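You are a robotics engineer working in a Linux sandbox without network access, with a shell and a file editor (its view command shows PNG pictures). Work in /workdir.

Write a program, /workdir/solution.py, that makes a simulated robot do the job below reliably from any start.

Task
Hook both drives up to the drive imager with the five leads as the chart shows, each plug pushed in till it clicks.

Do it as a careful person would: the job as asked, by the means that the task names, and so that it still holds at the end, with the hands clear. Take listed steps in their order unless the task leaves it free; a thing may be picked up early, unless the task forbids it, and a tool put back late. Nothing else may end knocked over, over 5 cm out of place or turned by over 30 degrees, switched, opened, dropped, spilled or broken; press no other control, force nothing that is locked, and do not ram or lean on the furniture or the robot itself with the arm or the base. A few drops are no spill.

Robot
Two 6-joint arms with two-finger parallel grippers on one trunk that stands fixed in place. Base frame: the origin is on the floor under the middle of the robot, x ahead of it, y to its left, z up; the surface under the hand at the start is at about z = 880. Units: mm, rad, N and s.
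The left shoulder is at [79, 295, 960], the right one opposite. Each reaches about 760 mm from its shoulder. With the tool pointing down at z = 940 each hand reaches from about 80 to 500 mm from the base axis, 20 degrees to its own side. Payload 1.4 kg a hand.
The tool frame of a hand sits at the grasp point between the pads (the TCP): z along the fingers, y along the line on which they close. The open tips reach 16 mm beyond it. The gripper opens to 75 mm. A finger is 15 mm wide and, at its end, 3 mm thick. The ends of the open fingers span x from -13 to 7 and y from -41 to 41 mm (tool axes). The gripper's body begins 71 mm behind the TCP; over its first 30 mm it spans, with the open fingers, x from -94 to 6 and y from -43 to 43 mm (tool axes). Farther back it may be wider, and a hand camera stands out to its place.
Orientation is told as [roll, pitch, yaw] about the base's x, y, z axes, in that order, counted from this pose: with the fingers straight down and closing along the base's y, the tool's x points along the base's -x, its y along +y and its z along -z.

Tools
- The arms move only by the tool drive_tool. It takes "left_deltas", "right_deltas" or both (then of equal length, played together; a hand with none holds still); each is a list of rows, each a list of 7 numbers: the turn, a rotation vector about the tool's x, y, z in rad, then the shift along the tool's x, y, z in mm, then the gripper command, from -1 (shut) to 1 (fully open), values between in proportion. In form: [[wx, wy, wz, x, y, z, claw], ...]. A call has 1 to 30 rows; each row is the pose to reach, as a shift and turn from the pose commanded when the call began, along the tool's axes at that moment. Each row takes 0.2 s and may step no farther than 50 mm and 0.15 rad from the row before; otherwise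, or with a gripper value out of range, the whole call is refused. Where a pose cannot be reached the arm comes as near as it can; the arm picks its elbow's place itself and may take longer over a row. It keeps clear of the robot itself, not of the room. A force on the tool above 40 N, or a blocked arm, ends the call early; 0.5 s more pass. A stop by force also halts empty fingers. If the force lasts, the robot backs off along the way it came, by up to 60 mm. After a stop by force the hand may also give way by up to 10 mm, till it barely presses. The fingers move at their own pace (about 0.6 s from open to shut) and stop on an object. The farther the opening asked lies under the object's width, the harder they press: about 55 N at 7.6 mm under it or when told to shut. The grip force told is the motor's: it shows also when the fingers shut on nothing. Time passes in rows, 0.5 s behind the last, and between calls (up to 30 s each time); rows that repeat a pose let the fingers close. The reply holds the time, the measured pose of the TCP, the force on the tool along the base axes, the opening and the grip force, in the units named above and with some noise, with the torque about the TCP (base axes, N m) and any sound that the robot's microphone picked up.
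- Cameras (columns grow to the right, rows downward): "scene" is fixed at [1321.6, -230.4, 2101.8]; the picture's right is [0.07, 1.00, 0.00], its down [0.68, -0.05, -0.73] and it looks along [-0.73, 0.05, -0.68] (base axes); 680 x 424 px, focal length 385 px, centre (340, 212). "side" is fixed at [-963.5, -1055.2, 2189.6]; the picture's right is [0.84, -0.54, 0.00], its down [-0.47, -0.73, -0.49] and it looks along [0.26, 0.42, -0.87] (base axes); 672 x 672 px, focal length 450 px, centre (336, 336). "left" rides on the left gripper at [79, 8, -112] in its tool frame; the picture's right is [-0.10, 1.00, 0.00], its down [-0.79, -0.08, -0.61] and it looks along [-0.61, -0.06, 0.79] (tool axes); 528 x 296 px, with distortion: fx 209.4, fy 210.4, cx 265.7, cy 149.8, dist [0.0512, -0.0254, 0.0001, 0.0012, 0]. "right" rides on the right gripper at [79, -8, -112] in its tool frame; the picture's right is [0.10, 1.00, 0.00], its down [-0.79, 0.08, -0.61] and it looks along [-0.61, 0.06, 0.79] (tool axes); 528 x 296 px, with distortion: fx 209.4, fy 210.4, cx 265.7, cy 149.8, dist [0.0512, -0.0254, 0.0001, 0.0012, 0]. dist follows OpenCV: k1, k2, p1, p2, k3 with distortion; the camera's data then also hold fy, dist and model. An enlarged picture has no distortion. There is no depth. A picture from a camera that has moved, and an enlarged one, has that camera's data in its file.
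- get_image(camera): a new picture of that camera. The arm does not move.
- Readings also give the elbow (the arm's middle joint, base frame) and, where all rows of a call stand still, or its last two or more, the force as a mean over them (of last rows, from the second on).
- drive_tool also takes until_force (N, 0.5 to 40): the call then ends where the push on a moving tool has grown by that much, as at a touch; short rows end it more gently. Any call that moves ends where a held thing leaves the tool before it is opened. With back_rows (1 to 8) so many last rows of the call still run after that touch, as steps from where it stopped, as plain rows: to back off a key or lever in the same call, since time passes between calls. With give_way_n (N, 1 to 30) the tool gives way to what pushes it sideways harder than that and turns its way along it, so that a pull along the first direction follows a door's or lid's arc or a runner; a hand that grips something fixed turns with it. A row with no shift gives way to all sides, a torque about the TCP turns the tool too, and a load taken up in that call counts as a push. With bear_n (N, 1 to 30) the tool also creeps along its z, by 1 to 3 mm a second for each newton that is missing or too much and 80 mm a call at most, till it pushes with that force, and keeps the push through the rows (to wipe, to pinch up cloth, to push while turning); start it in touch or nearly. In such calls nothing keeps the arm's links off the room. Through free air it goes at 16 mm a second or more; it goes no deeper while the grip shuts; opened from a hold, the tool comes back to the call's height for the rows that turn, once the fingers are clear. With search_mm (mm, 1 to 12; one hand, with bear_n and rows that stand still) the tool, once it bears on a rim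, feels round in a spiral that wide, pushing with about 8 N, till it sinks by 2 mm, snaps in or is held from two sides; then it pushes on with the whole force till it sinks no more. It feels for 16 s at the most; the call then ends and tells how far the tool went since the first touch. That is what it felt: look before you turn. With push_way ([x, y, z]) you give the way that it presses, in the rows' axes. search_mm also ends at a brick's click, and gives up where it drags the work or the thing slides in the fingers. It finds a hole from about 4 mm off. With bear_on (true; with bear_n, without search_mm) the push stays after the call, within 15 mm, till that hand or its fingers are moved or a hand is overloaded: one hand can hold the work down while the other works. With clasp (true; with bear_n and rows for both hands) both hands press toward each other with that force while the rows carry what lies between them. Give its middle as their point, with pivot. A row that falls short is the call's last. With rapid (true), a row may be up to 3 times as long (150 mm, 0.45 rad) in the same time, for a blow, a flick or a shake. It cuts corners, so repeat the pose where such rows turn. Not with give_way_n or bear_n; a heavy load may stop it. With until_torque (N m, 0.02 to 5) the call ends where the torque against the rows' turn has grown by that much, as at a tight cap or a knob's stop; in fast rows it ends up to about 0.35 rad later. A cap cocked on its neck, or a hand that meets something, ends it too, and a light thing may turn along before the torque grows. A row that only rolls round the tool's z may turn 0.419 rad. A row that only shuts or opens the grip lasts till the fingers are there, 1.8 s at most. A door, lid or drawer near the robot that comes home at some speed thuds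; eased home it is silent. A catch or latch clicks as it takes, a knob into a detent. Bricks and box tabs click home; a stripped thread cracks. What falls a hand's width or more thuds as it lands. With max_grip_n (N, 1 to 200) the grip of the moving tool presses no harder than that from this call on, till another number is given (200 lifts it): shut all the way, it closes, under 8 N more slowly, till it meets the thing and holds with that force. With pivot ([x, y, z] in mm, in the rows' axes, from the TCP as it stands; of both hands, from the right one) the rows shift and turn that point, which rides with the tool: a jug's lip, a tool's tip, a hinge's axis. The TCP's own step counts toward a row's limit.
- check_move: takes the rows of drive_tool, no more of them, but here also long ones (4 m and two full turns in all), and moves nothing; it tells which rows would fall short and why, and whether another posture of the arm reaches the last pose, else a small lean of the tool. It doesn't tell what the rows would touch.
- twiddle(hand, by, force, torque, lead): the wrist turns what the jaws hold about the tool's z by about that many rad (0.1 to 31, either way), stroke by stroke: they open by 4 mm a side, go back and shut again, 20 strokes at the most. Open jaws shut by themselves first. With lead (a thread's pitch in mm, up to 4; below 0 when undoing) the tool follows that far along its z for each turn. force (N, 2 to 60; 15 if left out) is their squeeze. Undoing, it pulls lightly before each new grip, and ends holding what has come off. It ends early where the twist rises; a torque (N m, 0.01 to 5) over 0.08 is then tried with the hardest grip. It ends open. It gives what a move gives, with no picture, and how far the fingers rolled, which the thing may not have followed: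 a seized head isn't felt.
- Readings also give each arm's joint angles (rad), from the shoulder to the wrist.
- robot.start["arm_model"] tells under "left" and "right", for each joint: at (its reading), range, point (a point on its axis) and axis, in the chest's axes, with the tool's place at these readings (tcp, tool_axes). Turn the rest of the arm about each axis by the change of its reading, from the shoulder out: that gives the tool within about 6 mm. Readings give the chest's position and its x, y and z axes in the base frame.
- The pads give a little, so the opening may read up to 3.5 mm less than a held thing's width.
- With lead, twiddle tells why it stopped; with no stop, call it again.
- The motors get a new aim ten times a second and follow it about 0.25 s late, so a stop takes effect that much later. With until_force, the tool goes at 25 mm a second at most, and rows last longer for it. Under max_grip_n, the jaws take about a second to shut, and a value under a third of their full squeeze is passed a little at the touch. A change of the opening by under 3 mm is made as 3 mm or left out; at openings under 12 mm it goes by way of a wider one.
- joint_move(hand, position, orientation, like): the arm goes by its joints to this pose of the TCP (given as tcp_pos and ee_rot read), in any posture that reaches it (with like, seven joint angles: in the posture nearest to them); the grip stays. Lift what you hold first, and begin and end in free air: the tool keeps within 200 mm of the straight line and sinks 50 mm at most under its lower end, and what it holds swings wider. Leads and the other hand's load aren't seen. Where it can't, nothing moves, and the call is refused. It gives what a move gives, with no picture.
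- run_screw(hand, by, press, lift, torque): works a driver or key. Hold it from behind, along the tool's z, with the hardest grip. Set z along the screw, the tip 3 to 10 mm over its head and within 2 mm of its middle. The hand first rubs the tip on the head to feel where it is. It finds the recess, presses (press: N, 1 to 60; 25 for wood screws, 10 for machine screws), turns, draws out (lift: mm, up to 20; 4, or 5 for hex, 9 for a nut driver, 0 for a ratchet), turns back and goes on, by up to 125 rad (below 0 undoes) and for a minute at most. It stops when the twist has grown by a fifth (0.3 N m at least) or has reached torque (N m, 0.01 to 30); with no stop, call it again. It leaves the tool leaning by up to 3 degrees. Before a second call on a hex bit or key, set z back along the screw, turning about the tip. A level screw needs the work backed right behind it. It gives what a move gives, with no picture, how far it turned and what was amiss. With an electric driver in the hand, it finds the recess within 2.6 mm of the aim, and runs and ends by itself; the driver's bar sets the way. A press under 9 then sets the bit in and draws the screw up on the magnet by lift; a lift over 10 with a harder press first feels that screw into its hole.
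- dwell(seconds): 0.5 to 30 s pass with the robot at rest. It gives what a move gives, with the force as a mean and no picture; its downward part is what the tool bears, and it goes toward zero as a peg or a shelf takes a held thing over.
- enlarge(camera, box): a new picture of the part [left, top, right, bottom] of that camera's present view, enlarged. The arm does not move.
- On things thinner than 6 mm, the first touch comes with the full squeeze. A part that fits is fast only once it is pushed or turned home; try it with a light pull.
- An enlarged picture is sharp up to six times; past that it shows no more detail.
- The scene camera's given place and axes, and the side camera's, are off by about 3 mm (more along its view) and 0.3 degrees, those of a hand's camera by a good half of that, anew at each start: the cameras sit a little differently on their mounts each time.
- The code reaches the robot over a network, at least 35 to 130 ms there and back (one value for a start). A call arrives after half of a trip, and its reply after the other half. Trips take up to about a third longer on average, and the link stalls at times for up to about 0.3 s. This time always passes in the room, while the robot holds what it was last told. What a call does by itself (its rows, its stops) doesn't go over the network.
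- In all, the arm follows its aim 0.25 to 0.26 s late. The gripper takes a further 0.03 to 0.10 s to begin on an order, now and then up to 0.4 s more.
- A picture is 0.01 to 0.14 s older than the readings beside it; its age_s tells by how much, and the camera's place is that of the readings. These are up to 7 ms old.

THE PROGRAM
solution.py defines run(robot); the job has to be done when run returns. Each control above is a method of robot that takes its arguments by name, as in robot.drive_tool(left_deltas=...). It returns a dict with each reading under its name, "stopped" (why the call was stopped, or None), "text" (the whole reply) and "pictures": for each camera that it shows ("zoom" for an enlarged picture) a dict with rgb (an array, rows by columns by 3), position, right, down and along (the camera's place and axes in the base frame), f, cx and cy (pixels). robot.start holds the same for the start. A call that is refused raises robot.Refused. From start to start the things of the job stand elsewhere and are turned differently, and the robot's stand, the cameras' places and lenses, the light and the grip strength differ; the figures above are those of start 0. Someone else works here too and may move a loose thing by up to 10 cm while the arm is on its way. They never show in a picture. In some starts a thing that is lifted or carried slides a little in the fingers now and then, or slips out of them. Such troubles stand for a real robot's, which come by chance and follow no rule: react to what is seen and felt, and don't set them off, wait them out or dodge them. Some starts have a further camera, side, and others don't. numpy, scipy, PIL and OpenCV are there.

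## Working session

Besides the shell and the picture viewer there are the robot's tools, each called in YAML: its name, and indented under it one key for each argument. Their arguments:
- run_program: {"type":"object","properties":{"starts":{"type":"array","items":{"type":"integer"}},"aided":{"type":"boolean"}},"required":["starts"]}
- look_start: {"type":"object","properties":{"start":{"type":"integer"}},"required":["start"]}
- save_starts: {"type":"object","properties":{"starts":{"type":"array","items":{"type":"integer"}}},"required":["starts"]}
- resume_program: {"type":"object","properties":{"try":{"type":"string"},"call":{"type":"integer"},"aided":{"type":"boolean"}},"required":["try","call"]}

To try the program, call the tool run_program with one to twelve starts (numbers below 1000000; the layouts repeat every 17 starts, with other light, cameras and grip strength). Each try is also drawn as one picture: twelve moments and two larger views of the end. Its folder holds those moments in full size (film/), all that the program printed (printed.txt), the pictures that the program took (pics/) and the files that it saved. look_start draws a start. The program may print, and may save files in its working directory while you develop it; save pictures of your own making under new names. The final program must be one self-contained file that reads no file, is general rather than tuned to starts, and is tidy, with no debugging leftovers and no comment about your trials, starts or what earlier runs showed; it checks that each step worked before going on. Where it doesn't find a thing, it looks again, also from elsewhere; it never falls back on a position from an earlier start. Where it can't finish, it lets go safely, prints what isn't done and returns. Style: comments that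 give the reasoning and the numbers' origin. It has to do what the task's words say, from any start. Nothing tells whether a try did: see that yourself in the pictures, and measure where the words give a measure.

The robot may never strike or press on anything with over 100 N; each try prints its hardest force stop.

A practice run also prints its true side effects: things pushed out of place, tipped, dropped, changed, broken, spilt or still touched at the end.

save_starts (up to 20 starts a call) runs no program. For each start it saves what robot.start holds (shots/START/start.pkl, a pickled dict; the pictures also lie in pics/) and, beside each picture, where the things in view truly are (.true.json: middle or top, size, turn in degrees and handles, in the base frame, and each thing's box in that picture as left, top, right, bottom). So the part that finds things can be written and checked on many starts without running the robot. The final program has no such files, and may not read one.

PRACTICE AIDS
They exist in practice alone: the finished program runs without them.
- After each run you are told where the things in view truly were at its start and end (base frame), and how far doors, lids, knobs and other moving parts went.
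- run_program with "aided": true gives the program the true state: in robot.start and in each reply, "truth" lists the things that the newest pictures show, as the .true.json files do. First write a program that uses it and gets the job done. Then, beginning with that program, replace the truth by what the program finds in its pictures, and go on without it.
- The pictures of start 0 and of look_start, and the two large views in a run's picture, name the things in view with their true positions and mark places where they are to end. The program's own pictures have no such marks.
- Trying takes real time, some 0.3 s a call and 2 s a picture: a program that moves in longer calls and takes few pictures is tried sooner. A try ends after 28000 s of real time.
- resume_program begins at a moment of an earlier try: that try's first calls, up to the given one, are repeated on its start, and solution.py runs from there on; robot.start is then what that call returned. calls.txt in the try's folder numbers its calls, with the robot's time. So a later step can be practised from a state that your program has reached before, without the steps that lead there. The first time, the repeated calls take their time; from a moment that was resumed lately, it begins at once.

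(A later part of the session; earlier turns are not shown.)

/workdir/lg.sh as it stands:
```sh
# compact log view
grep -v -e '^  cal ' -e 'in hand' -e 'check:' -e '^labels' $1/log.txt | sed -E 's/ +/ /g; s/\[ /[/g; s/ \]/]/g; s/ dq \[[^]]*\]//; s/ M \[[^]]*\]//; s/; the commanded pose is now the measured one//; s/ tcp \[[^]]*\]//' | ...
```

```bash
cd /workdir; sh lg.sh runs/063_start260 140 | grep -v -e ' short ' -e ' push' -e RESYNC | cut -c1-135 | sed -n '38,90p'; sh lg.sh runs/063_start260 140 | sed -n '/^22 seen/,/^48 seen/p' | grep short
```

```text
131 seen blue (-64,-297,0) (-72,-229,4) [300, 300] | yellow (-113,-108,30 ROLL-58) [276]
PLACE yellow [-113.1 -108.3 12.4] ypr [30.3 0.5 -58.3] to [-90. -53. 5.5] ypr [51.6 0. 0.] right [0.3, False] -1
 hover [-112.9 -108.2 13.6] ypr [29.8 -0.1 -59.8] 0.9823008849557522
138 down right [-117.2 -115.9 24.6] [25. -17.1 16.6] cmd-read [-1. -0.8 -2.1] F [-1.1 -0.1 0.1] w 21.2 0.1 
139 shut right [-117.1 -116.3 24.3] [25. -16.8 16.7] cmd-read [-1.1 -0.3 -1.8] F [-0.4 0. 0.1] w 10.1 51.6 
150 seen blue (-70,-230,6) (-62,-297,0) [300, 276] | yellow (-69,-92,9 ROLL-54) [282]
SWING yellow right [-107.77 -143.5] 54.0 [-215.6 -148.1 21.] ypr [-126.1 0. -180.]
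 cord offset [-30. 15.] 0.63
158 down right [-137.9 -128.9 19.8] [75.8 0.1 -0.] cmd-read [-0.2 -0.3 -10.7] F [-2.5 -0.9 7.] w 21.6 0.1 
159 shut right [-136.8 -128.8 19.6] [75.7 0.1 -0.2] cmd-read [-1.3 -0.5 -10.5] F [-0.8 0. 7.] w 0.0 3.5 
 in slit 0.0
168 seen blue (-64,-297,0) (-72,-230,6) [300, 300] | yellow (-114,-88,23 ROLL-70) [276]
PLACE yellow [-115. -89. 12.2] ypr [23.3 -0.8 109.6] to [-150. -35. 5.5] ypr [51.6 0. 0.] right [0.3, False] 1
 hover [-115.5 -88.9 14.] ypr [22.6 0.2 -69.6] 1.0
175 down right [-120. -94.3 26.2] [20.6 -17.3 5.8] cmd-read [-1.3 1.4 -1.5] F [-3.4 -1. 0.9] w 21.2 0.2 
176 shut right [-121.2 -94.4 25.1] [20.6 -17. 5.8] cmd-read [-0.2 1.5 -0.3] F [-0.2 -0.3 0.2] w 10.1 51.8 
186 seen blue (-65,-297,0) (-71,-231,10) [300, 300] | yellow (-173,-93,53 ROLL-73) [276]
PLACE yellow [-173.5 -93.6 12.4] ypr [53.7 -0.2 106.6] to [-130. -53. 5.5] ypr [51.6 0. 0.] right [0.3, False] -1
 hover [-174.3 -92.6 13.6] ypr [53.3 0. -73.1] 0.9741379310344828
194 down right [-177.1 -97.7 24.5] [52.6 -17.1 2.5] cmd-read [-1.5 0.4 -1.4] F [0. -0.5 0.9] w 20.9 0.1 
195 shut right [-177.2 -97. 24.7] [52.7 -17.2 2.5] cmd-read [-1.4 -0.3 -1.6] F [-0.6 -0.7 0.6] w 10.1 52.2 
FELL SHORT [-7.93 1.67 46.16]
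FELL SHORT [-28.16 -68. 203.31]
206 seen yellow (-105,-79,-156 ROLL56) [42]
NO DRAW 0
PLACE yellow [-105. -79.5 12.4] ypr [-156.2 0.8 56.3] to [-110. -371. 5.5] ypr [-51.6 0. 0.] right [0.0, True] -1
 hover [-110.6 -81.9 13.9] ypr [-150.2 0.4 53.5] 0.6507936507936508
221 seen blue (-64,-297,0) (-71,-232,12) [300, 300] | yellow (-109,-81,29 ROLL-52) [282]
PLUG yellow [-109.3 -81.8 12.6] ypr [29.8 0.5 -52.9] to -45 right tilt 0.5
 hover [-109.4 -80.8 14.5] ypr [29. 0.1 -53.7] 0.9453125
227 down right [-119.2 -76.9 30.5] [48.7 -21.8 -44.1] cmd-read [-0.3 -1.2 -11.2] F [-4.6 -0.1 7.2] w 33.5 0.0 
228 shut right [-118.9 -75.1 27.5] [48.7 -22.3 -43.6] cmd-read [-0.6 -3. -8.2] F [-1.7 0.3 3.5] w 23.4 52.4 
 tip [-15.7 2.8 4.] ypr [0.2 -1.2 -3.5] miss [3.78 -4.1] aim [0. 0.7]
 tip [0.8 -0.1 -0.2] ypr [0. 0.2 0.6] miss [-0.11 -0.12] aim [0. 0.7]
 PUSH OK
253 seen blue (-71,-232,9) (-65,-297,0) [300, 300]
PLUG blue [-71.8 -232.1 5.4] ypr [9.9 -0.9 -0.1] to -92 right tilt 0.5
 hover [-72.9 -232.2 7.1] ypr [10.1 -0. -0.1] 0.9902912621359223
258 down right [-80.3 -233. 20.2] [10. -29. -0.1] cmd-read [-0.5 0.3 -5.8] F [-3.4 0. 7.8] w 25.2 0.1 
259 shut right [-79.8 -233. 20.3] [9.9 -28.8 -0.1] cmd-read [-1. 0.3 -5.9] F [-4.2 -0.4 6.7] w 14.0 51.9 
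 tip [-13.5 1.2 1.8] ypr [0.1 -0.5 -0.9] miss [1.94 -5.1] aim [0. 0.7]
 tip [1.4 0.5 -0.5] ypr [-0.3 0.4 -0.2] miss [0.41 -0.09] aim [0. 0.7]
 PUSH OK
277 seen blue (-71,-264,-51) [300]
PLUG blue [-71.4 -264.5 5.3] ypr [-51.5 -0. 2.9] to -229.0 right tilt 0.5
 hover [-72. -264.3 7.1] ypr [-52.1 0. 0.2] 1.0
282 down right [-75.6 -258.2 20.6] [-51.9 -28.4 0.2] cmd-read [-0.8 -0.9 -5.4] F [-2.2 0.2 5.4] w 25.2 0.3 
283 shut right [-76. -258.7 20.7] [-51.9 -28.6 -0.] cmd-read [-0.4 -0.4 -5.5] F [-1.4 0.8 4.5] w 14.0 51.7 
 tip [-12.2 0.7 3.6] ypr [-0.8 -0.5 -0.2] miss [1.32 -2.79] aim [0. 0.7]
 tip [0.3 0.6 0.] ypr [0.4 1.5 -0.1] miss [0.6 -0.17] aim [0. 0.7]
 PUSH OK
RESULT [{177.0: 'home', 3: 'home'}, {210.0: 'home', 43: 'home'}, {249.0: 'home', 90: 'home'}, {-45: 'home', -185.0: 'home'}, {-92: 'hom
 short 3.6 [-1.62 -1.1] F [-1.7 -2.2 3.4]
 short 3.4 [-1.52 -1.31] F [-3. 0. 5.6]
 short 3.2 [-1.14 -2.04] F [-4.7 -1. 8.5]
 short 6.0 [-0.38 -1.86] F [-2. -0.6 4.]
 short 5.8 [-0.26 -1.96] F [-3.7 -0.9 6.4]
 short 5.7 [-0.44 -1.69] F [-4.1 -0.2 7.]
```

```bash
cd /workdir && ls && ls runs | tail -20 && wc -l src/*.py && diff -r src src_062 | head -200
```

```text
b.sh
ba.py
ba0.pkl
ba1.pkl
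ba2.py
cal.py
cams.py
cs.py
cst.py
cw.py
dev.py
disp.py
drift.py
ed.py
final.py
gv.py
hue.py
hv.py
lay.py
lays.pkl
lg.sh
lg2.sh
lg3.sh
lib.py
lst.py
lt.py
lt2.py
mkreplay.py
mont.py
pic.py
pics
ps.py
rp.py
rp2.py
runs
sfm.pkl
sfm.py
shots
sol_024.py
sol_028.py
sol_030.py
sol_040.py
sol_043.py
sol_keep.py
solution.py
src
src_022
src_024
src_030
src_040
src_043
src_056
src_062
st.py
start0
t1.py
t2.py
t3.py
t4.py
t5.py
t6.py
t7.py
t8.py
t9.py
v
wst.py
x1.py
x2.py
x3.py
x4.py
x5.py
x6.py
x7.py
x8.py
x9.py
x_base.py
xa.py
xb.py
xbare.py
xc.py
xd.py
xe.py
056_start226
056_start241
057_start241
058_start241
059_start241
060_start241
061_start258
062_start259
062_start260
062_start261
062_start262
062_start263
062_start264
062_start265
062_start266
062_start267
062_start268
062_start269
062_start275
063_start260
   122 src/a_geom.py
   161 src/b2_plug.py
   193 src/b3_plan.py
   218 src/b_view.py
   313 src/c_arm.py
   486 src/d_skill.py
    68 src/dbg.py
   474 src/e_job.py
  2035 total
diff -r src/b2_plug.py src_062/b2_plug.py
62,64c62
<          (0, 0, 2.5, (0.35, 0.25, 0.3, 5, 5, 2), 0.12),            # across a cord
<          (0.8, 0, 0, (0.3, 0.3, 0.3, 5, 4, 4), 0.12),              # on either long edge, held by a twisted cord
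<          (-0.8, 0, 0, (0.3, 0.3, 0.3, 5, 4, 4), 0.12)]
---
>          (0, 0, 2.5, (0.35, 0.25, 0.3, 5, 5, 2), 0.12)]            # across a cord
diff -r src/d_skill.py src_062/d_skill.py
232,246d231
< def roll_of(plug):
<     """How far a plug is rolled from lying flat, whichever side is up."""
<     return wrap(2 * np.arctan2(plug[2, 1], plug[2, 2])) / 2
< 
< 
< def on_its_side(plug):
<     """Whether it is rolled by over 55 degrees: the hand can't follow that far and clear the mat."""
<     return abs(roll_of(plug)) > 0.96
< 
< 
< def across(plug, kind):
<     """How wide the plug is between the fingers."""
<     return THICKNESS if on_its_side(plug) else WIDTH[kind]
< 
< 
249,250c234
<     is home. The fingers end 4.5 mm under its middle: on a flat plug, that is 1 mm above the mat.
<     Shutting, they turn it square from 14 degrees; the hand rolls by the rest, and grips less deep for it."""
---
>     is home. The fingers end 4.5 mm under its middle: on a flat plug, that is 1 mm above the mat."""
252,255c236,237
<     askew = roll_of(plug) - on_its_side(plug) * np.sign(roll_of(plug)) * np.pi / 2
<     roll = askew - np.clip(askew, -0.25, 0.25)
<     return (pose(turn("ZYX", [heading(plug), pitch, roll]), plug[:3, 3])
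<             @ tool_pose((-7, 0, 4 * abs(roll) - 4.5 + 15 * np.cos(tilt) + 7 * np.sin(tilt)), reverse * np.pi, tilt))
---
>     return (pose(turn("ZY", [heading(plug), pitch]), plug[:3, 3])
>             @ tool_pose((-7, 0, -4.5 + 15 * np.cos(tilt) + 7 * np.sin(tilt)), reverse * np.pi, tilt))
266a249,258
> 
> 
> def lies_flat(plug):
>     """Shutting fingers roll a plug level from 30 degrees."""
>     return abs(plug[2, 1]) < 0.5
> 
> 
> def across(plug, kind):
>     """How wide the plug is for level fingers."""
>     return WIDTH[kind] if abs(plug[2, 1]) < 0.7 else THICKNESS
diff -r src/dbg.py src_062/dbg.py
58c58
<     log(n,'seen',' | '.join(l.colour+' '+' '.join('(%d,%d,%d%s)'%(T[0,3],T[1,3],np.degrees(heading(T)),'' if abs(roll_of(T))<0.3 else ' ROLL%d'%np.degrees(roll_of(T))) for T in l.plugs)+' %s'%[len(c)*6-6 for c in l.cords] for l in job.loose))
---
>     log(n,'seen',' | '.join(l.colour+' '+' '.join('(%d,%d,%d%s)'%(T[0,3],T[1,3],np.degrees(heading(T)),'' if lies_flat(T) else ' SIDE') for T in l.plugs)+' %s'%[len(c)*6-6 for c in l.cords] for l in job.loose))
diff -r src/e_job.py src_062/e_job.py
32d31
<         self.rolls = (1, -1)                                       # the ways to roll a plug flat, the next first
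228c227
<         for arm, tilt in () if on_its_side(plug) else itertools.product(arms, TILTS):
---
>         for arm, tilt in itertools.product(arms, TILTS) if lies_flat(plug) else ():
248c247
<         if len(plugs) < 2 or not all(abs(roll_of(plug)) < 0.5 and abs(heading(plug)) < 0.9 for plug in plugs):
---
>         if len(plugs) < 2 or not all(lies_flat(plug) and abs(heading(plug)) < 0.9 for plug in plugs):
288c287
<             for (arm, *grip), roll in itertools.product(grips, link.rolls if on_its_side(plug) else (0,)):
---
>             for (arm, *grip), roll in itertools.product(grips, (0,) if width != THICKNESS else (1, -1)):
301d299
<                     link.rolls = (-roll, roll) if roll else link.rolls      # a twisted cord allows only one way
```

```bash
cd /workdir && cat src/d_skill.py
```

```text
# ---------------------------------------------------------------- carrying a lead by its cord

PLUG_LENGTH = BOOT_LENGTH + 2 * HALF_BODY + TIP_LENGTH
FINGER_TIP = 16.0          # how far the fingers reach beyond the TCP
LANDING_X = -38.0          # where the hanging plugs touch down, clear of the devices' fronts
LAID_HALF = 39.0           # and how far to each side of the lead's middle
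BOOT_X = -2 * HALF_BODY - BOOT_LENGTH       # where the cord leaves a plug that is home
# N. The full squeeze, which a plug needs, would kink a cord and press it out of the fingers' tips.
CORD_SQUEEZE, FULL_SQUEEZE = 12, 200


def lean_of(tool):
    return np.arccos(np.clip(-tool[2, 2], -1, 1))


def hanging_height(length):
    """The tool's height when a plug on this much cord just touches the bench; the bend takes up 12 mm."""
    return FINGER_TIP + length + PLUG_LENGTH - 12


class CordGrip:
    """A way to pinch a cord that runs this way at a point, this far along it from a plug."""

    def __init__(self, arm, point, way, yaw, along):
        self.arm, self.point, self.way, self.along = arm, point, way, along
        self.longer = max(along, CORD_LENGTH - along)
        self.tool = tool_pose((*point, FINGER_TIP), yaw, 0)
        for _ in range(2):      # a leaning finger touches with its rear corner
            rot = arm.eased(pose(turn("z", yaw) @ DOWN, self.tool[:3, 3]))[:3, :3]
            self.tool = pose(rot, (*point, 0) - rot @ (1 + 6 * np.clip(-5 * rot[2, 0], -1, 1), 0, FINGER_TIP))
        self.cost = None

    def lay_path(self, y):
        """Over the site, down till the plugs touch, then back and down as fast as cord is paid out."""
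        hanging = hanging_height(self.longer)
        end = -222 + 0.6 * max(0, self.longer - 180)      # a short end sticks out and lands beside the hand
        spots = [(LANDING_X, hanging + 65), (LANDING_X, hanging), (LANDING_X - 22, hanging - 12),
                 (LANDING_X - 65, hanging - 47), (end + 38, 70), (end, 21)]
        y += 8 * self.arm.sign                            # it hangs that far toward the fingers' front
        return [self.arm.eased(tool_pose((x, y, z), -self.arm.sign * np.pi / 2, 0)) for x, z in spots]

    def draw_path(self):
        """Along the cord and toward the bench's front edge, 10 mm above the mat. The stiff cord tries
        to straighten, and would spring a plug that got near that edge over it."""
        way = np.array([np.cos(self.way) - 1.1, np.sin(self.way)])
        end = np.maximum(self.point + 45 * way / np.linalg.norm(way), (min(-215, self.point[0]), UPSTAND_Y + 90))
        return [self.arm.eased(shift(*(end - self.point), 10) @ self.tool)]

    def swing_path(self, home, bend):
        """For a lead that is in the socket at home: up till its loose plug hangs, round till the cord
        has bent that far from straight out (rad, to the left), then down and back as cord is paid
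        out. Places are in lengths of the cord between socket and hand, which is never drawn taut."""
        length, hanging = CORD_LENGTH - self.along, hanging_height(self.along)
        turned, side = -bend - self.way, np.sign(bend)
        x, y = (self.point - (BOOT_X, home)) / length * (1, side)
        path = []
        for x, y, z, share in ((x, y, 50, 0), (x, y, hanging + 25, 0), (-0.6, 0.2, hanging + 25, 0.5),
                               (-0.44, 0.54, hanging + 25, 1), (-0.44, 0.54, hanging, 1),
                               (-0.51, 0.45, hanging - 12, 1), (-0.62, 0.3, hanging / 2 + 15, 1), (-0.73, 0.15, 21, 1)):
            most = np.sqrt(max(0.87**2 - ((z - SOCKET_Z) / length) ** 2, 0.1))
            x, y = length * min(1, most / np.hypot(x, y)) * np.array([x, y * side])
            yaw = heading(self.tool) + np.pi + share * turned
            path.append(self.arm.eased(tool_pose((BOOT_X + x, home + y, z), yaw, 0)))
        return path


def cord_grips(arm, lead, plan, avoid, along=CORD_LENGTH / 2):
    """The ways in which this arm can take a lead about this far along its cord, the best first."""
    heights, clearance, inland = plan.heights(), plan.clearance(lead), distance_to(~plan.mat)
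    looming = cv2.dilate(heights, disc(8))      # seen from near, the cord may lie that far from the plan's
    grips = []
    for cord in lead.cords:
        ways = ways_along(cord)
        for k in range(3 if lead.unseen > 20 else 7, min(len(cord) - 2, 27), 2):
            point, way = cord[k], ways[k - 1:k + 1].mean()
            room = read_plan(clearance, [point])[0]
            if (room < 9 or read_plan(inland, [point])[0] < 3 or lead.hangs and point[0] < FRONT_X + 10
                    or any(np.linalg.norm(point - plug[:2, 3]) < 35 for plug in lead.plugs)):
                continue
            for reverse, skew in itertools.product((0, np.pi), (0, 0.4, -0.4)):
                grip = CordGrip(arm, point, way, way + reverse + skew, lead.unseen + k * STRIDE)
                lean, uneven = lean_of(grip.tool), abs(grip.tool[2, 1])
                if (arm.slack(grip.tool) < -0.02 or lean > 0.7 or uneven > 0.22
                        or not keeps_clear(heights, grip.tool, 22)):
                    continue
                # Laid with the same turn of its U, the lead keeps the same side up.
                same_side = wrap(-np.sign(ways[-1] - ways[0] + 1e-9) * np.pi / 2 + reverse)
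                # Fingers that lean or stand uneven get only a shallow hold on a cord.
                grip.cost = (0.08 * (grip.along - along) ** 2 + 40 * lean + 500 * max(0, lean - 0.3) + 300 * uneven
                             + 25 * abs(skew) + 6 * max(0, 16 - room) + 60 * (abs(same_side + arm.sign * np.pi / 2) > 1)
                             + 100 * (not keeps_clear(looming, grip.tool, 22))
                             + 80 * sum(np.linalg.norm(point - spot) < 30 for spot in avoid))
                grips.append(grip)
    # Grips at much the same place and turn stand or fall together, so one of each will do.
    distinct = {}
    for grip in sorted(grips, key=lambda grip: grip.cost):
        distinct.setdefault((*np.round(grip.point / 30), np.round(heading(grip.tool) / 1.2)), grip)
    return list(distinct.values())[:10]


def cord_offset(view, hidden, lead, point):
    """How far from where the plan has it the cord lies round this point; None if it isn't found.
    What is hidden counts neither way, and along a straight cord the least shift is taken."""
    line = np.vstack([np.linspace(cord[:-1], cord[1:], 2, endpoint=False).reshape(-1, 2) for cord in lead.cords])
    distance = np.linalg.norm(line - point, axis=1)
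    line, weight = line[distance < 50], np.exp(-(distance[distance < 50] / 25) ** 2)
    shifts = np.stack(np.meshgrid(*[np.arange(-30, 30.1)] * 2), -1).reshape(-1, 2)
    uv = view.project(np.insert(line[:, None] + shifts, 2, CORD_RADIUS, axis=2))
    mm = view.f / apply(inv(view.camera), (*point, 0))[2]
    found = sample(cv2.GaussianBlur(view.maps[lead.colour], (0, 0), 1.2 * mm), uv)
    score = weight @ np.where(view.inside(uv) & (sample(hidden, uv) < 0.5), found, 0.3) / weight.sum()
    best = (score - 0.004 * np.linalg.norm(shifts, axis=1)).argmax()
    log("   cord offset", shifts[best], round(score[best], 2))  #dbg
    return shifts[best] if score[best] > 0.42 else None


def holds_cord(arm):
    """A cord reads a good 3 mm in the shut fingers, nothing 0, and two cords over 6."""
    return 2.0 < arm.get("width") < 5.0


def in_slit(arm, colour):
    """Whether a cord of this colour shows in the slit that the shut fingers leave above their tips."""
    view = arm.look()
    line = apply(view.camera @ inv(arm.camera_on_tool()), block((4,), np.arange(-2, 3), np.arange(-35, 0)))
    share = np.mean(sample(view.maps[colour], view.project(line)).reshape(5, -1).max(0) > 0.5)
    log("   in slit", round(share, 2))  #dbg
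    return share > 0.3


def pinch(lead, grip, plan):
    """Take a lead by its cord. The bench's height is unsure by 4 mm, so the fingers feel for it."""
    arm = grip.arm
    if not arm.travel(shift(z=130) @ grip.tool, opening=22):
        return False
    arm.calibrate([arm.look()], plan.seated)
    if not arm.travel(shift(z=30) @ grip.tool):
        return False
    view = arm.look((*grip.point, CORD_RADIUS), 170)
    offset = cord_offset(view, np.maximum(arm.hidden_by_hand(view), view.covered_by(DEVICES)), lead, grip.point)
    if offset is None:
        return False
    # Where the cord lies nearer to something than was thought, a spot a little along it will do.
    way, heights = np.array([np.cos(grip.way), np.sin(grip.way)]), plan.heights()
    tools = [shift(*(offset + along * way), 0) @ grip.tool for along in (0, -6, 6, -12, 12)]
    tools = [tool for tool in tools if keeps_clear(heights, shift(z=4) @ tool, 18)]
    if not tools:
        return False
    arm.touch_down(tools[0], beyond=5)
    state(arm, "   down")  #dbg
    arm.move(opening=0, hold=6, max_grip_n=CORD_SQUEEZE)
    state(arm, "   shut")  #dbg
    # A twisted cord arches up to 50 mm off the mat, and only the fingers' last 15 mm grip it.
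    for rise in (15, 28, 41, 54):
        if arm.get("width") > 2.0 or not in_slit(arm, lead.colour):
            break
        arm.move(opening=22, hold=4)
        arm.move(shift(z=rise) @ tools[0], speed=0.3)
        arm.move(opening=0, hold=6)
        state(arm, "   higher")  #dbg
    lifted = holds_cord(arm) and arm.move(shift(z=12) @ arm.tool(), speed=0.3, hold=0)
    arm.catch_up()
    return lifted and holds_cord(arm)


def release_cord(arm):
    arm.move(opening=30, hold=3)
    here = arm.tool()
    arm.travel(shift(z=max(0, 130 - here[2, 3])) @ here, max_grip_n=FULL_SQUEEZE)


def lies_well(arm, colour, longer):
    """Whether a strip of 14 mm at the front edge shows none of the cord (60 square mm) that the hand has
    laid down, and whether a lead that is held near its middle lies as a U: with two strands across a line
    behind where the plug of its shorter end should be."""
    def seen(xs, half):
        uv = view.project(block(xs, arm.tool()[1, 3] + np.arange(-half, half), (CORD_RADIUS,)))
        return (view.inside(uv) & (sample(found, uv) > 0.5)).reshape(len(xs), -1)

    view, uneven = arm.look(), longer - CORD_LENGTH / 2
    found = view.maps[colour] * (1 - arm.hidden_by_hand(view))
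    strands = ndimage.label(seen(np.arange(-2, 3) - 120 - 1.1 * uneven, 100).any(0))[1]
    log("   strands", strands, "uneven", uneven, "over the edge", seen(np.arange(-256, -242), 130).sum())  #dbg
    return (strands >= 2 or uneven > 30) and seen(np.arange(-256, -242), 130).sum() < 30


def carry(lead, grip, y, plan):
    """Lift a lead by its cord till the plugs hang, and lay it down with them facing the devices. A plug
    that topples the wrong way twists the cord, or goes over the front edge and would draw the lead after
    it: so the lead is lifted again, twice at most, before the fingers open."""
    arm, path = grip.arm, grip.lay_path(y)
    # Rising toward the plugs lifts them from where they lie instead of dragging them.
    over = grip.point + 0.7 * (lead.middle - grip.point) * (lead.middle[0] < LANDING_X + 30)
    top = tool_pose((over[0], max(over[1], UPSTAND_Y + 125), path[0][2, 3]), -arm.sign * np.pi / 2, 0)
    carried = pinch(lead, grip, plan)
    for lift in [[shift(z=25) @ arm.tool(), top]] + [[shift(z=60) @ path[-1]]] * 2:
        carried = carried and arm.move(*lift, *path[:2], speed=0.6, smooth=True, hold=3) and holds_cord(arm)
        arm.catch_up()
        carried = carried and arm.move(*path[2:], speed=0.5)
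        state(arm, "   laid")  #dbg
        if not (carried and holds_cord(arm)) or lies_well(arm, lead.colour, grip.longer):
            break
    release_cord(arm)
    return carried


def draw(lead, grip, path, plan):
    """Move a lead's loose end by its cord."""
    if pinch(lead, grip, plan):
        grip.arm.move(*path, speed=0.35)
    release_cord(grip.arm)


# ---------------------------------------------------------------- taking a plug and pushing it home

NOSE = HALF_BODY + TIP_LENGTH
# How far the fingers lean forward on a plug, the best first: at 0.5 their slanting front edge (see
# PAD) stands upright, clear of the device's top.
TILTS = (0.5, 0.62, 0.38, 0.74, 0.26)
PUSHES = (18, 26, 32, 38, 44)        # N, up to where the robot stops by itself
# A plug that hasn't clicked stops 2 to 3 mm short of its seat, and a picture tells that to about 1 mm.
HOME, HOME_IF_CLICKED = 1.4, 2.2
# A socket takes a plug from 1.3 mm off, and a picture may be as far out: so where the plug stays on
# the rim though it seems to be right, the spots round that are tried.
MOUTH_SPOTS = ((0, 0), (1.2, 0), (-1.2, 0), (0, 1.2), (0, -1.2))
# The joints give like springs (N mm / rad): measured from the lag behind the command under load.
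STIFFNESS = np.array([80, 80, 80, 10, 10, 10]) * 1000.0


def roll_of(plug):
    """How far a plug is rolled from lying flat, whichever side is up."""
    return wrap(2 * np.arctan2(plug[2, 1], plug[2, 2])) / 2


def on_its_side(plug):
    """Whether it is rolled by over 55 degrees: the hand can't follow that far and clear the mat."""
    return abs(roll_of(plug)) > 0.96


def across(plug, kind):
    """How wide the plug is between the fingers."""
    return THICKNESS if on_its_side(plug) else WIDTH[kind]


def plug_grip(plug, tilt, reverse=False):
    """The tool's pose on a plug's rear half, which leaves 6 mm between fingers and device when it
    is home. The fingers end 4.5 mm under its middle: on a flat plug, that is 1 mm above the mat.
    Shutting, they turn it square from 14 degrees; the hand rolls by the rest, and grips less deep for it."""
    pitch = np.clip(-np.arcsin(plug[2, 0]), -0.25, 0.6)
    askew = roll_of(plug) - on_its_side(plug) * np.sign(roll_of(plug)) * np.pi / 2
    roll = askew - np.clip(askew, -0.25, 0.25)
    return (pose(turn("ZYX", [heading(plug), pitch, roll]), plug[:3, 3])
            @ tool_pose((-7, 0, 4 * abs(roll) - 4.5 + 15 * np.cos(tilt) + 7 * np.sin(tilt)), reverse * np.pi, tilt))


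def seat_of(y):
    """The pose of a plug that is home in the socket at y."""
    return shift(-HALF_BODY, y, SOCKET_Z)


def plug_solid(plug, kind, margin):
    half = np.array([-1, 1])
    return apply(plug, block((-HALF_BODY - BOOT_LENGTH - margin, NOSE + margin),
                             half * (WIDTH[kind] / 2 + margin), half * (THICKNESS / 2 + margin)))


def can_take(arm, tool, width, heights):
    return arm.slack(tool) > 0 and keeps_clear(heights, tool, width + 10)


def in_hand(arm, view, colour, held):
    """The plug's pose in the tool's frame, found anew from this guess; None if it isn't there."""
    tool = view.camera @ inv(arm.camera_on_tool())
    best = (None, 0.0)
    for turned, reach in ((0, 2), (0, 5), (0.3, 5), (-0.3, 5)):
        guess = tool @ held @ pose(turn("y", turned))
        spread = np.diag((np.array([0.02, 0.04, 0.02, 0.7, 0.4, 0.7]) * reach) ** 2)
        best = max(best, fit_plug(view, colour, guess, spread, reach), key=lambda fit: fit[1])
        if best[1] > 0.75:
            break
    if best[1] > 0.55:      # the first fit is held back by the guess
        best = fit_plug(view, colour, best[0], np.diag(np.array([0.04, 0.08, 0.04, 2, 1, 2]) ** 2), 1.5)
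    log("    in hand", pstr(inv(tool) @ best[0]), round(best[1], 2))  #dbg
    return inv(tool) @ best[0] if best[1] > 0.55 else None


def shut_on(arm, width):
    """Tells whether the fingers hold something this wide; if not, they open again. The pads give
    by about 1 mm, and a cord pinched along with a plug would add 3."""
    arm.move(opening=0, hold=3, max_grip_n=FULL_SQUEEZE)
    state(arm, "   shut")  #dbg
    if -2.6 < arm.get("width") - width < 0.6:
        return True
    arm.move(opening=width + 10, hold=2)
    return False


def take_plug(arm, colour, plug, plan, *grip):
    """Pick a plug off the bench with this grip. Gives its pose in the tool's frame, or None."""
    width = across(plug, KIND[colour])
    tool = plug_grip(plug, *grip)
    if not arm.travel(shift(z=100) @ tool, shift(z=28) @ tool, opening=width + 22):
        return None
    # It may have been moved since the last look.
    arm.calibrate([arm.look()], plan.seated)
    found, share = plug_at(arm.look(plug[:3, 3], 100), colour, plug[:3, 3], heading(plug) + np.linspace(-0.3, 0.3, 5))
    log("   hover", found is not None and pstr(found), share)  #dbg
    if share > 0.55 and across(found, KIND[colour]) == width and abs(wrap(heading(found) - heading(plug))) < 0.4:
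        tool = plug_grip(found, *grip)
        if keeps_clear(plan.heights(), tool, width + 8):
            arm.opening = width + 10
            short = arm.touch_down(tool, beyond=1)
            state(arm, "   down")  #dbg
            held = inv(arm.tool()) @ found
            if short < 5.5 and shut_on(arm, width):
                # The pads centre it and turn it square to themselves.
                square = np.sign(held[1, :3]) * (np.abs(held[1, :3]) == np.abs(held[1, :3]).max())
                held[:3, :3] = held[:3, :3] @ Rotation.align_vectors([held[1, :3]], [square])[0].as_matrix()
                held[1, 3] = 0
                return held
    arm.travel(shift(z=100) @ tool)
    return None


def pressing(arm, plug, held, force):
    """The command (as a reading) that keeps the held plug in this pose while it presses on with a
    force: the joints are sent as far beyond their places as their springs give under it."""
    q = arm.joints_for(plug @ inv(held))[0]
    read = forward(arm.sign, q) @ held
    torques = jacobian(arm.sign, q, apply(read, (NOSE, 0, 0)))[3:].T @ read[:3, 0] * force
    return forward(arm.sign, q + torques / STIFFNESS)


class Insertion:
    """Brings a held plug to the socket at y and pushes it home."""

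    def __init__(self, arm, colour, held, y, seated):
        self.arm, self.colour, self.held, self.y, self.seated = arm, colour, held, y, seated
        self.aim = arm.aim
        self.miss = None
        self.stuck = False           # whether the socket holds the plug, though it hasn't clicked

    def goal(self, depth):
        return shift(depth - TIP_LENGTH, *self.aim) @ seat_of(self.y)

    def tool_at(self, depth):
        return self.goal(depth) @ inv(self.held)

    def depth(self):
        return apply(self.arm.tool() @ self.held, (NOSE, 0, 0))[0]

    def press(self, *forces):
        return [pressing(self.arm, self.goal(2), self.held, force) for force in forces]

    def sight(self):
        """See plug and socket from where the hand is; False if either isn't recognised. The plug's
        distance from the camera is unsure by 2 mm, so the miss is where the ray to its tip meets the device."""
        arm, mouth = self.arm, np.array([0, self.y, SOCKET_Z])
        close = arm.look(mouth - (10, 0, 0), 170)
        held = in_hand(arm, close, self.colour, self.held)
        if held is None:
            return False
        in_camera = inv(arm.camera_on_tool()) @ held
        # The fingers and the plugs hide much of a drive, so the imager has to be in view as well.
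        wide = arm.look(mouth * (1, 0.75, 1), 360)
        if not arm.calibrate([wide, close], self.seated + [plug_solid(close.camera @ in_camera, KIND[self.colour], 2)]):
            return False
        self.held = arm.camera_on_tool() @ in_camera
        tip = apply(close.camera @ in_camera, (NOSE, 0, 0))
        ray = tip - close.camera[:3, 3]
        self.miss = (tip - ray * (tip[0] - 0.7) / ray[0] - mouth)[1:]
        log("    tip", pstr(shift(*-mouth) @ close.camera @ in_camera @ shift(NOSE)), "miss", self.miss, "aim", self.aim, "tcp", arm.get("tcp_pos"))  #dbg
        return True

    def well_held(self):
        """Whether the plug, which may slide or turn in the fingers, can still go home without
        the fingers' meeting the device, or the hand camera's meeting the cords."""
        tool = self.tool_at(TIP_LENGTH)
        points = apply(tool, hand_points(WIDTH[KIND[self.colour]]))
        return lean_of(tool) < 1.0 and points[points[:, 2] < IMAGER_TOP, 0].max(initial=-99) < -0.5

    def push(self, force):
        """Tells whether the plug clicked. The push is kept under a second, after which the robot takes
        itself for blocked, and a rapid row allows for 12 N."""
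        ramp = list(np.linspace(8, force, 1 + int(np.ceil((force - 8) / 12))))
        self.arm.drive(self.press(*ramp, *ramp[::-1], 4), rapid=True)
        log("   push", force, self.arm.reply.get("heard"), round(self.depth(), 1), self.arm.get("wrist_force"))  #dbg
        return "snap" in str(self.arm.reply.get("heard"))

    def push_home(self, forces=PUSHES):
        """Ever firmer pushes; tells whether the plug clicked."""
        for force in forces:
            if self.push(force):
                self.push(PUSHES[0])        # it may click 2 mm before its seat
                return True
            # A plug that has got no deeper is on the rim, where a firmer push would turn it.
            if self.depth() < 1.2 and not (self.sight() and self.depth() > 1.2):
                break
        return False

    def back_off(self):
        """Draw the plug back gently; False if the socket holds it."""
        if self.arm.move(self.tool_at(-22), speed=0.6) and self.depth() < -6:
            return self.arm.move(self.tool_at(-13), speed=0.6)
        self.stuck = self.depth() > -6
        log("   stuck", self.depth())  #dbg
        return False

    def run(self):
        """Tells whether the plug is home."""
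        arm, here = self.arm, self.arm.tool()
        # The cord is drawn along well before the plugs that are in, and over their cords.
        over = shift(z=36) @ self.tool_at(-16)
        rise = shift(np.clip(-45 - here[0, 3], -20, 0), 0, 22) @ here
        arm.travel(rise, speed=0.6, hold=0)
        if not arm.move(shift(z=over[2, 3] - rise[2, 3]) @ rise, shift(-20) @ over, over, self.tool_at(-13), speed=0.6):
            return False
        spots = list(MOUTH_SPOTS)
        for _ in range(8):
            if not (self.sight() and self.well_held()):
                return False
            # One unbroken run: started anew, the joints stick and jump. It ends leaning on with 4 N.
            rows = arm.rows_between(arm.true_from(arm.told), self.tool_at(-12), 0.5)
            arm.drive(rows + [arm.read_for(self.tool_at(d)) for d in (-9, -6, -3, 0, 2)] + self.press(1, 2.5, 4, 4))
            if self.sight():
                miss = self.miss
                if self.depth() > -2.5 and min(np.abs(miss).max(), np.abs(miss - spots[0]).max()) < 1.4:
                    if self.push_home():
                        arm.aim = (arm.aim + self.aim) / 2
                        return True
                    spots = [spot for spot in spots if np.abs(miss - spot).max() > 0.7] or list(MOUTH_SPOTS)
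                self.aim = np.clip(self.aim - 0.7 * np.clip(miss - spots[0], -4, 4), -6, 6)
            # The joints' friction accounts for 10 mm at most: beyond that, the cord is caught.
            if not self.back_off() or np.abs(self.miss).max() > 10:
                return False
        return False


def let_go(arm, width):
    """Stop pressing, open a little, since other plugs are near, and rise."""
    here = arm.tool()
    arm.move(here, hold=0)
    arm.move(opening=width + 10, hold=3)
    arm.travel(here @ shift(z=-22), shift(-10, 0, 55) @ here @ shift(z=-22), speed=0.6)


def set_down(arm, width, tool):
    """Carry the held plug to where the tool has this pose, put it on the mat and rise."""
    if arm.get("width") > 1:
        here = arm.tool()
        clear = shift(np.clip(-60 - here[0, 3], -25, 0), 0, 0 if here[2, 3] > 40 else 20) @ here
        if arm.travel(clear, shift(z=85 - clear[2, 3]) @ clear, shift(z=70) @ tool, shift(z=25) @ tool, speed=0.6):
            arm.touch_down(shift(z=3) @ tool)
    let_go(arm, width)


def in_socket(view, colour, y):
    """How far the plug in the socket at y stands out of its seat; inf if no plug is there."""
    spread = np.diag(np.square([0.02, 0.03, 0.03, 3, 0.4, 0.3]))
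    plug, share = max((fit_plug(view, colour, shift(-out) @ seat_of(y), spread, 2.5) for out in (0, 3.5)),
                      key=lambda fit: fit[1])
    log("   in socket", colour, y, pstr(inv(seat_of(y)) @ plug), round(share, 2))  #dbg
    return -HALF_BODY - plug[0, 3] if share > 0.45 else np.inf


def view_of_sockets(arm, y, seated, back):
    """A sharp picture from above of the sockets round y, pinned to the devices; None if that fails."""
    arm.travel(tool_pose((-back, y, 190), 0, 0), opening=75)
    views = [arm.look((0, 0.75 * y, SOCKET_Z), 480), arm.look((-10, y, SOCKET_Z), 180)]
    return views[1] if arm.calibrate(views, seated) else None


def push_again(arm, colour, y, out, seated, forces):
    """Take a plug that stands out of its seat by this much, push and let go. Tells whether it clicked."""
    plug, width, clicked = shift(-out) @ seat_of(y), WIDTH[KIND[colour]], False
    tool = plug_grip(plug, TILTS[0])
    if arm.travel(shift(z=70) @ tool, shift(z=28) @ tool, opening=width + 12):
        if arm.touch_down(tool) < 5.5 and shut_on(arm, width):
            held = inv(arm.tool()) @ plug
            held[1, 3] = 0
            insertion = Insertion(arm, colour, held, y, seated)
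            clicked = insertion.sight() and insertion.push_home(forces)
    let_go(arm, width)
    return clicked
```

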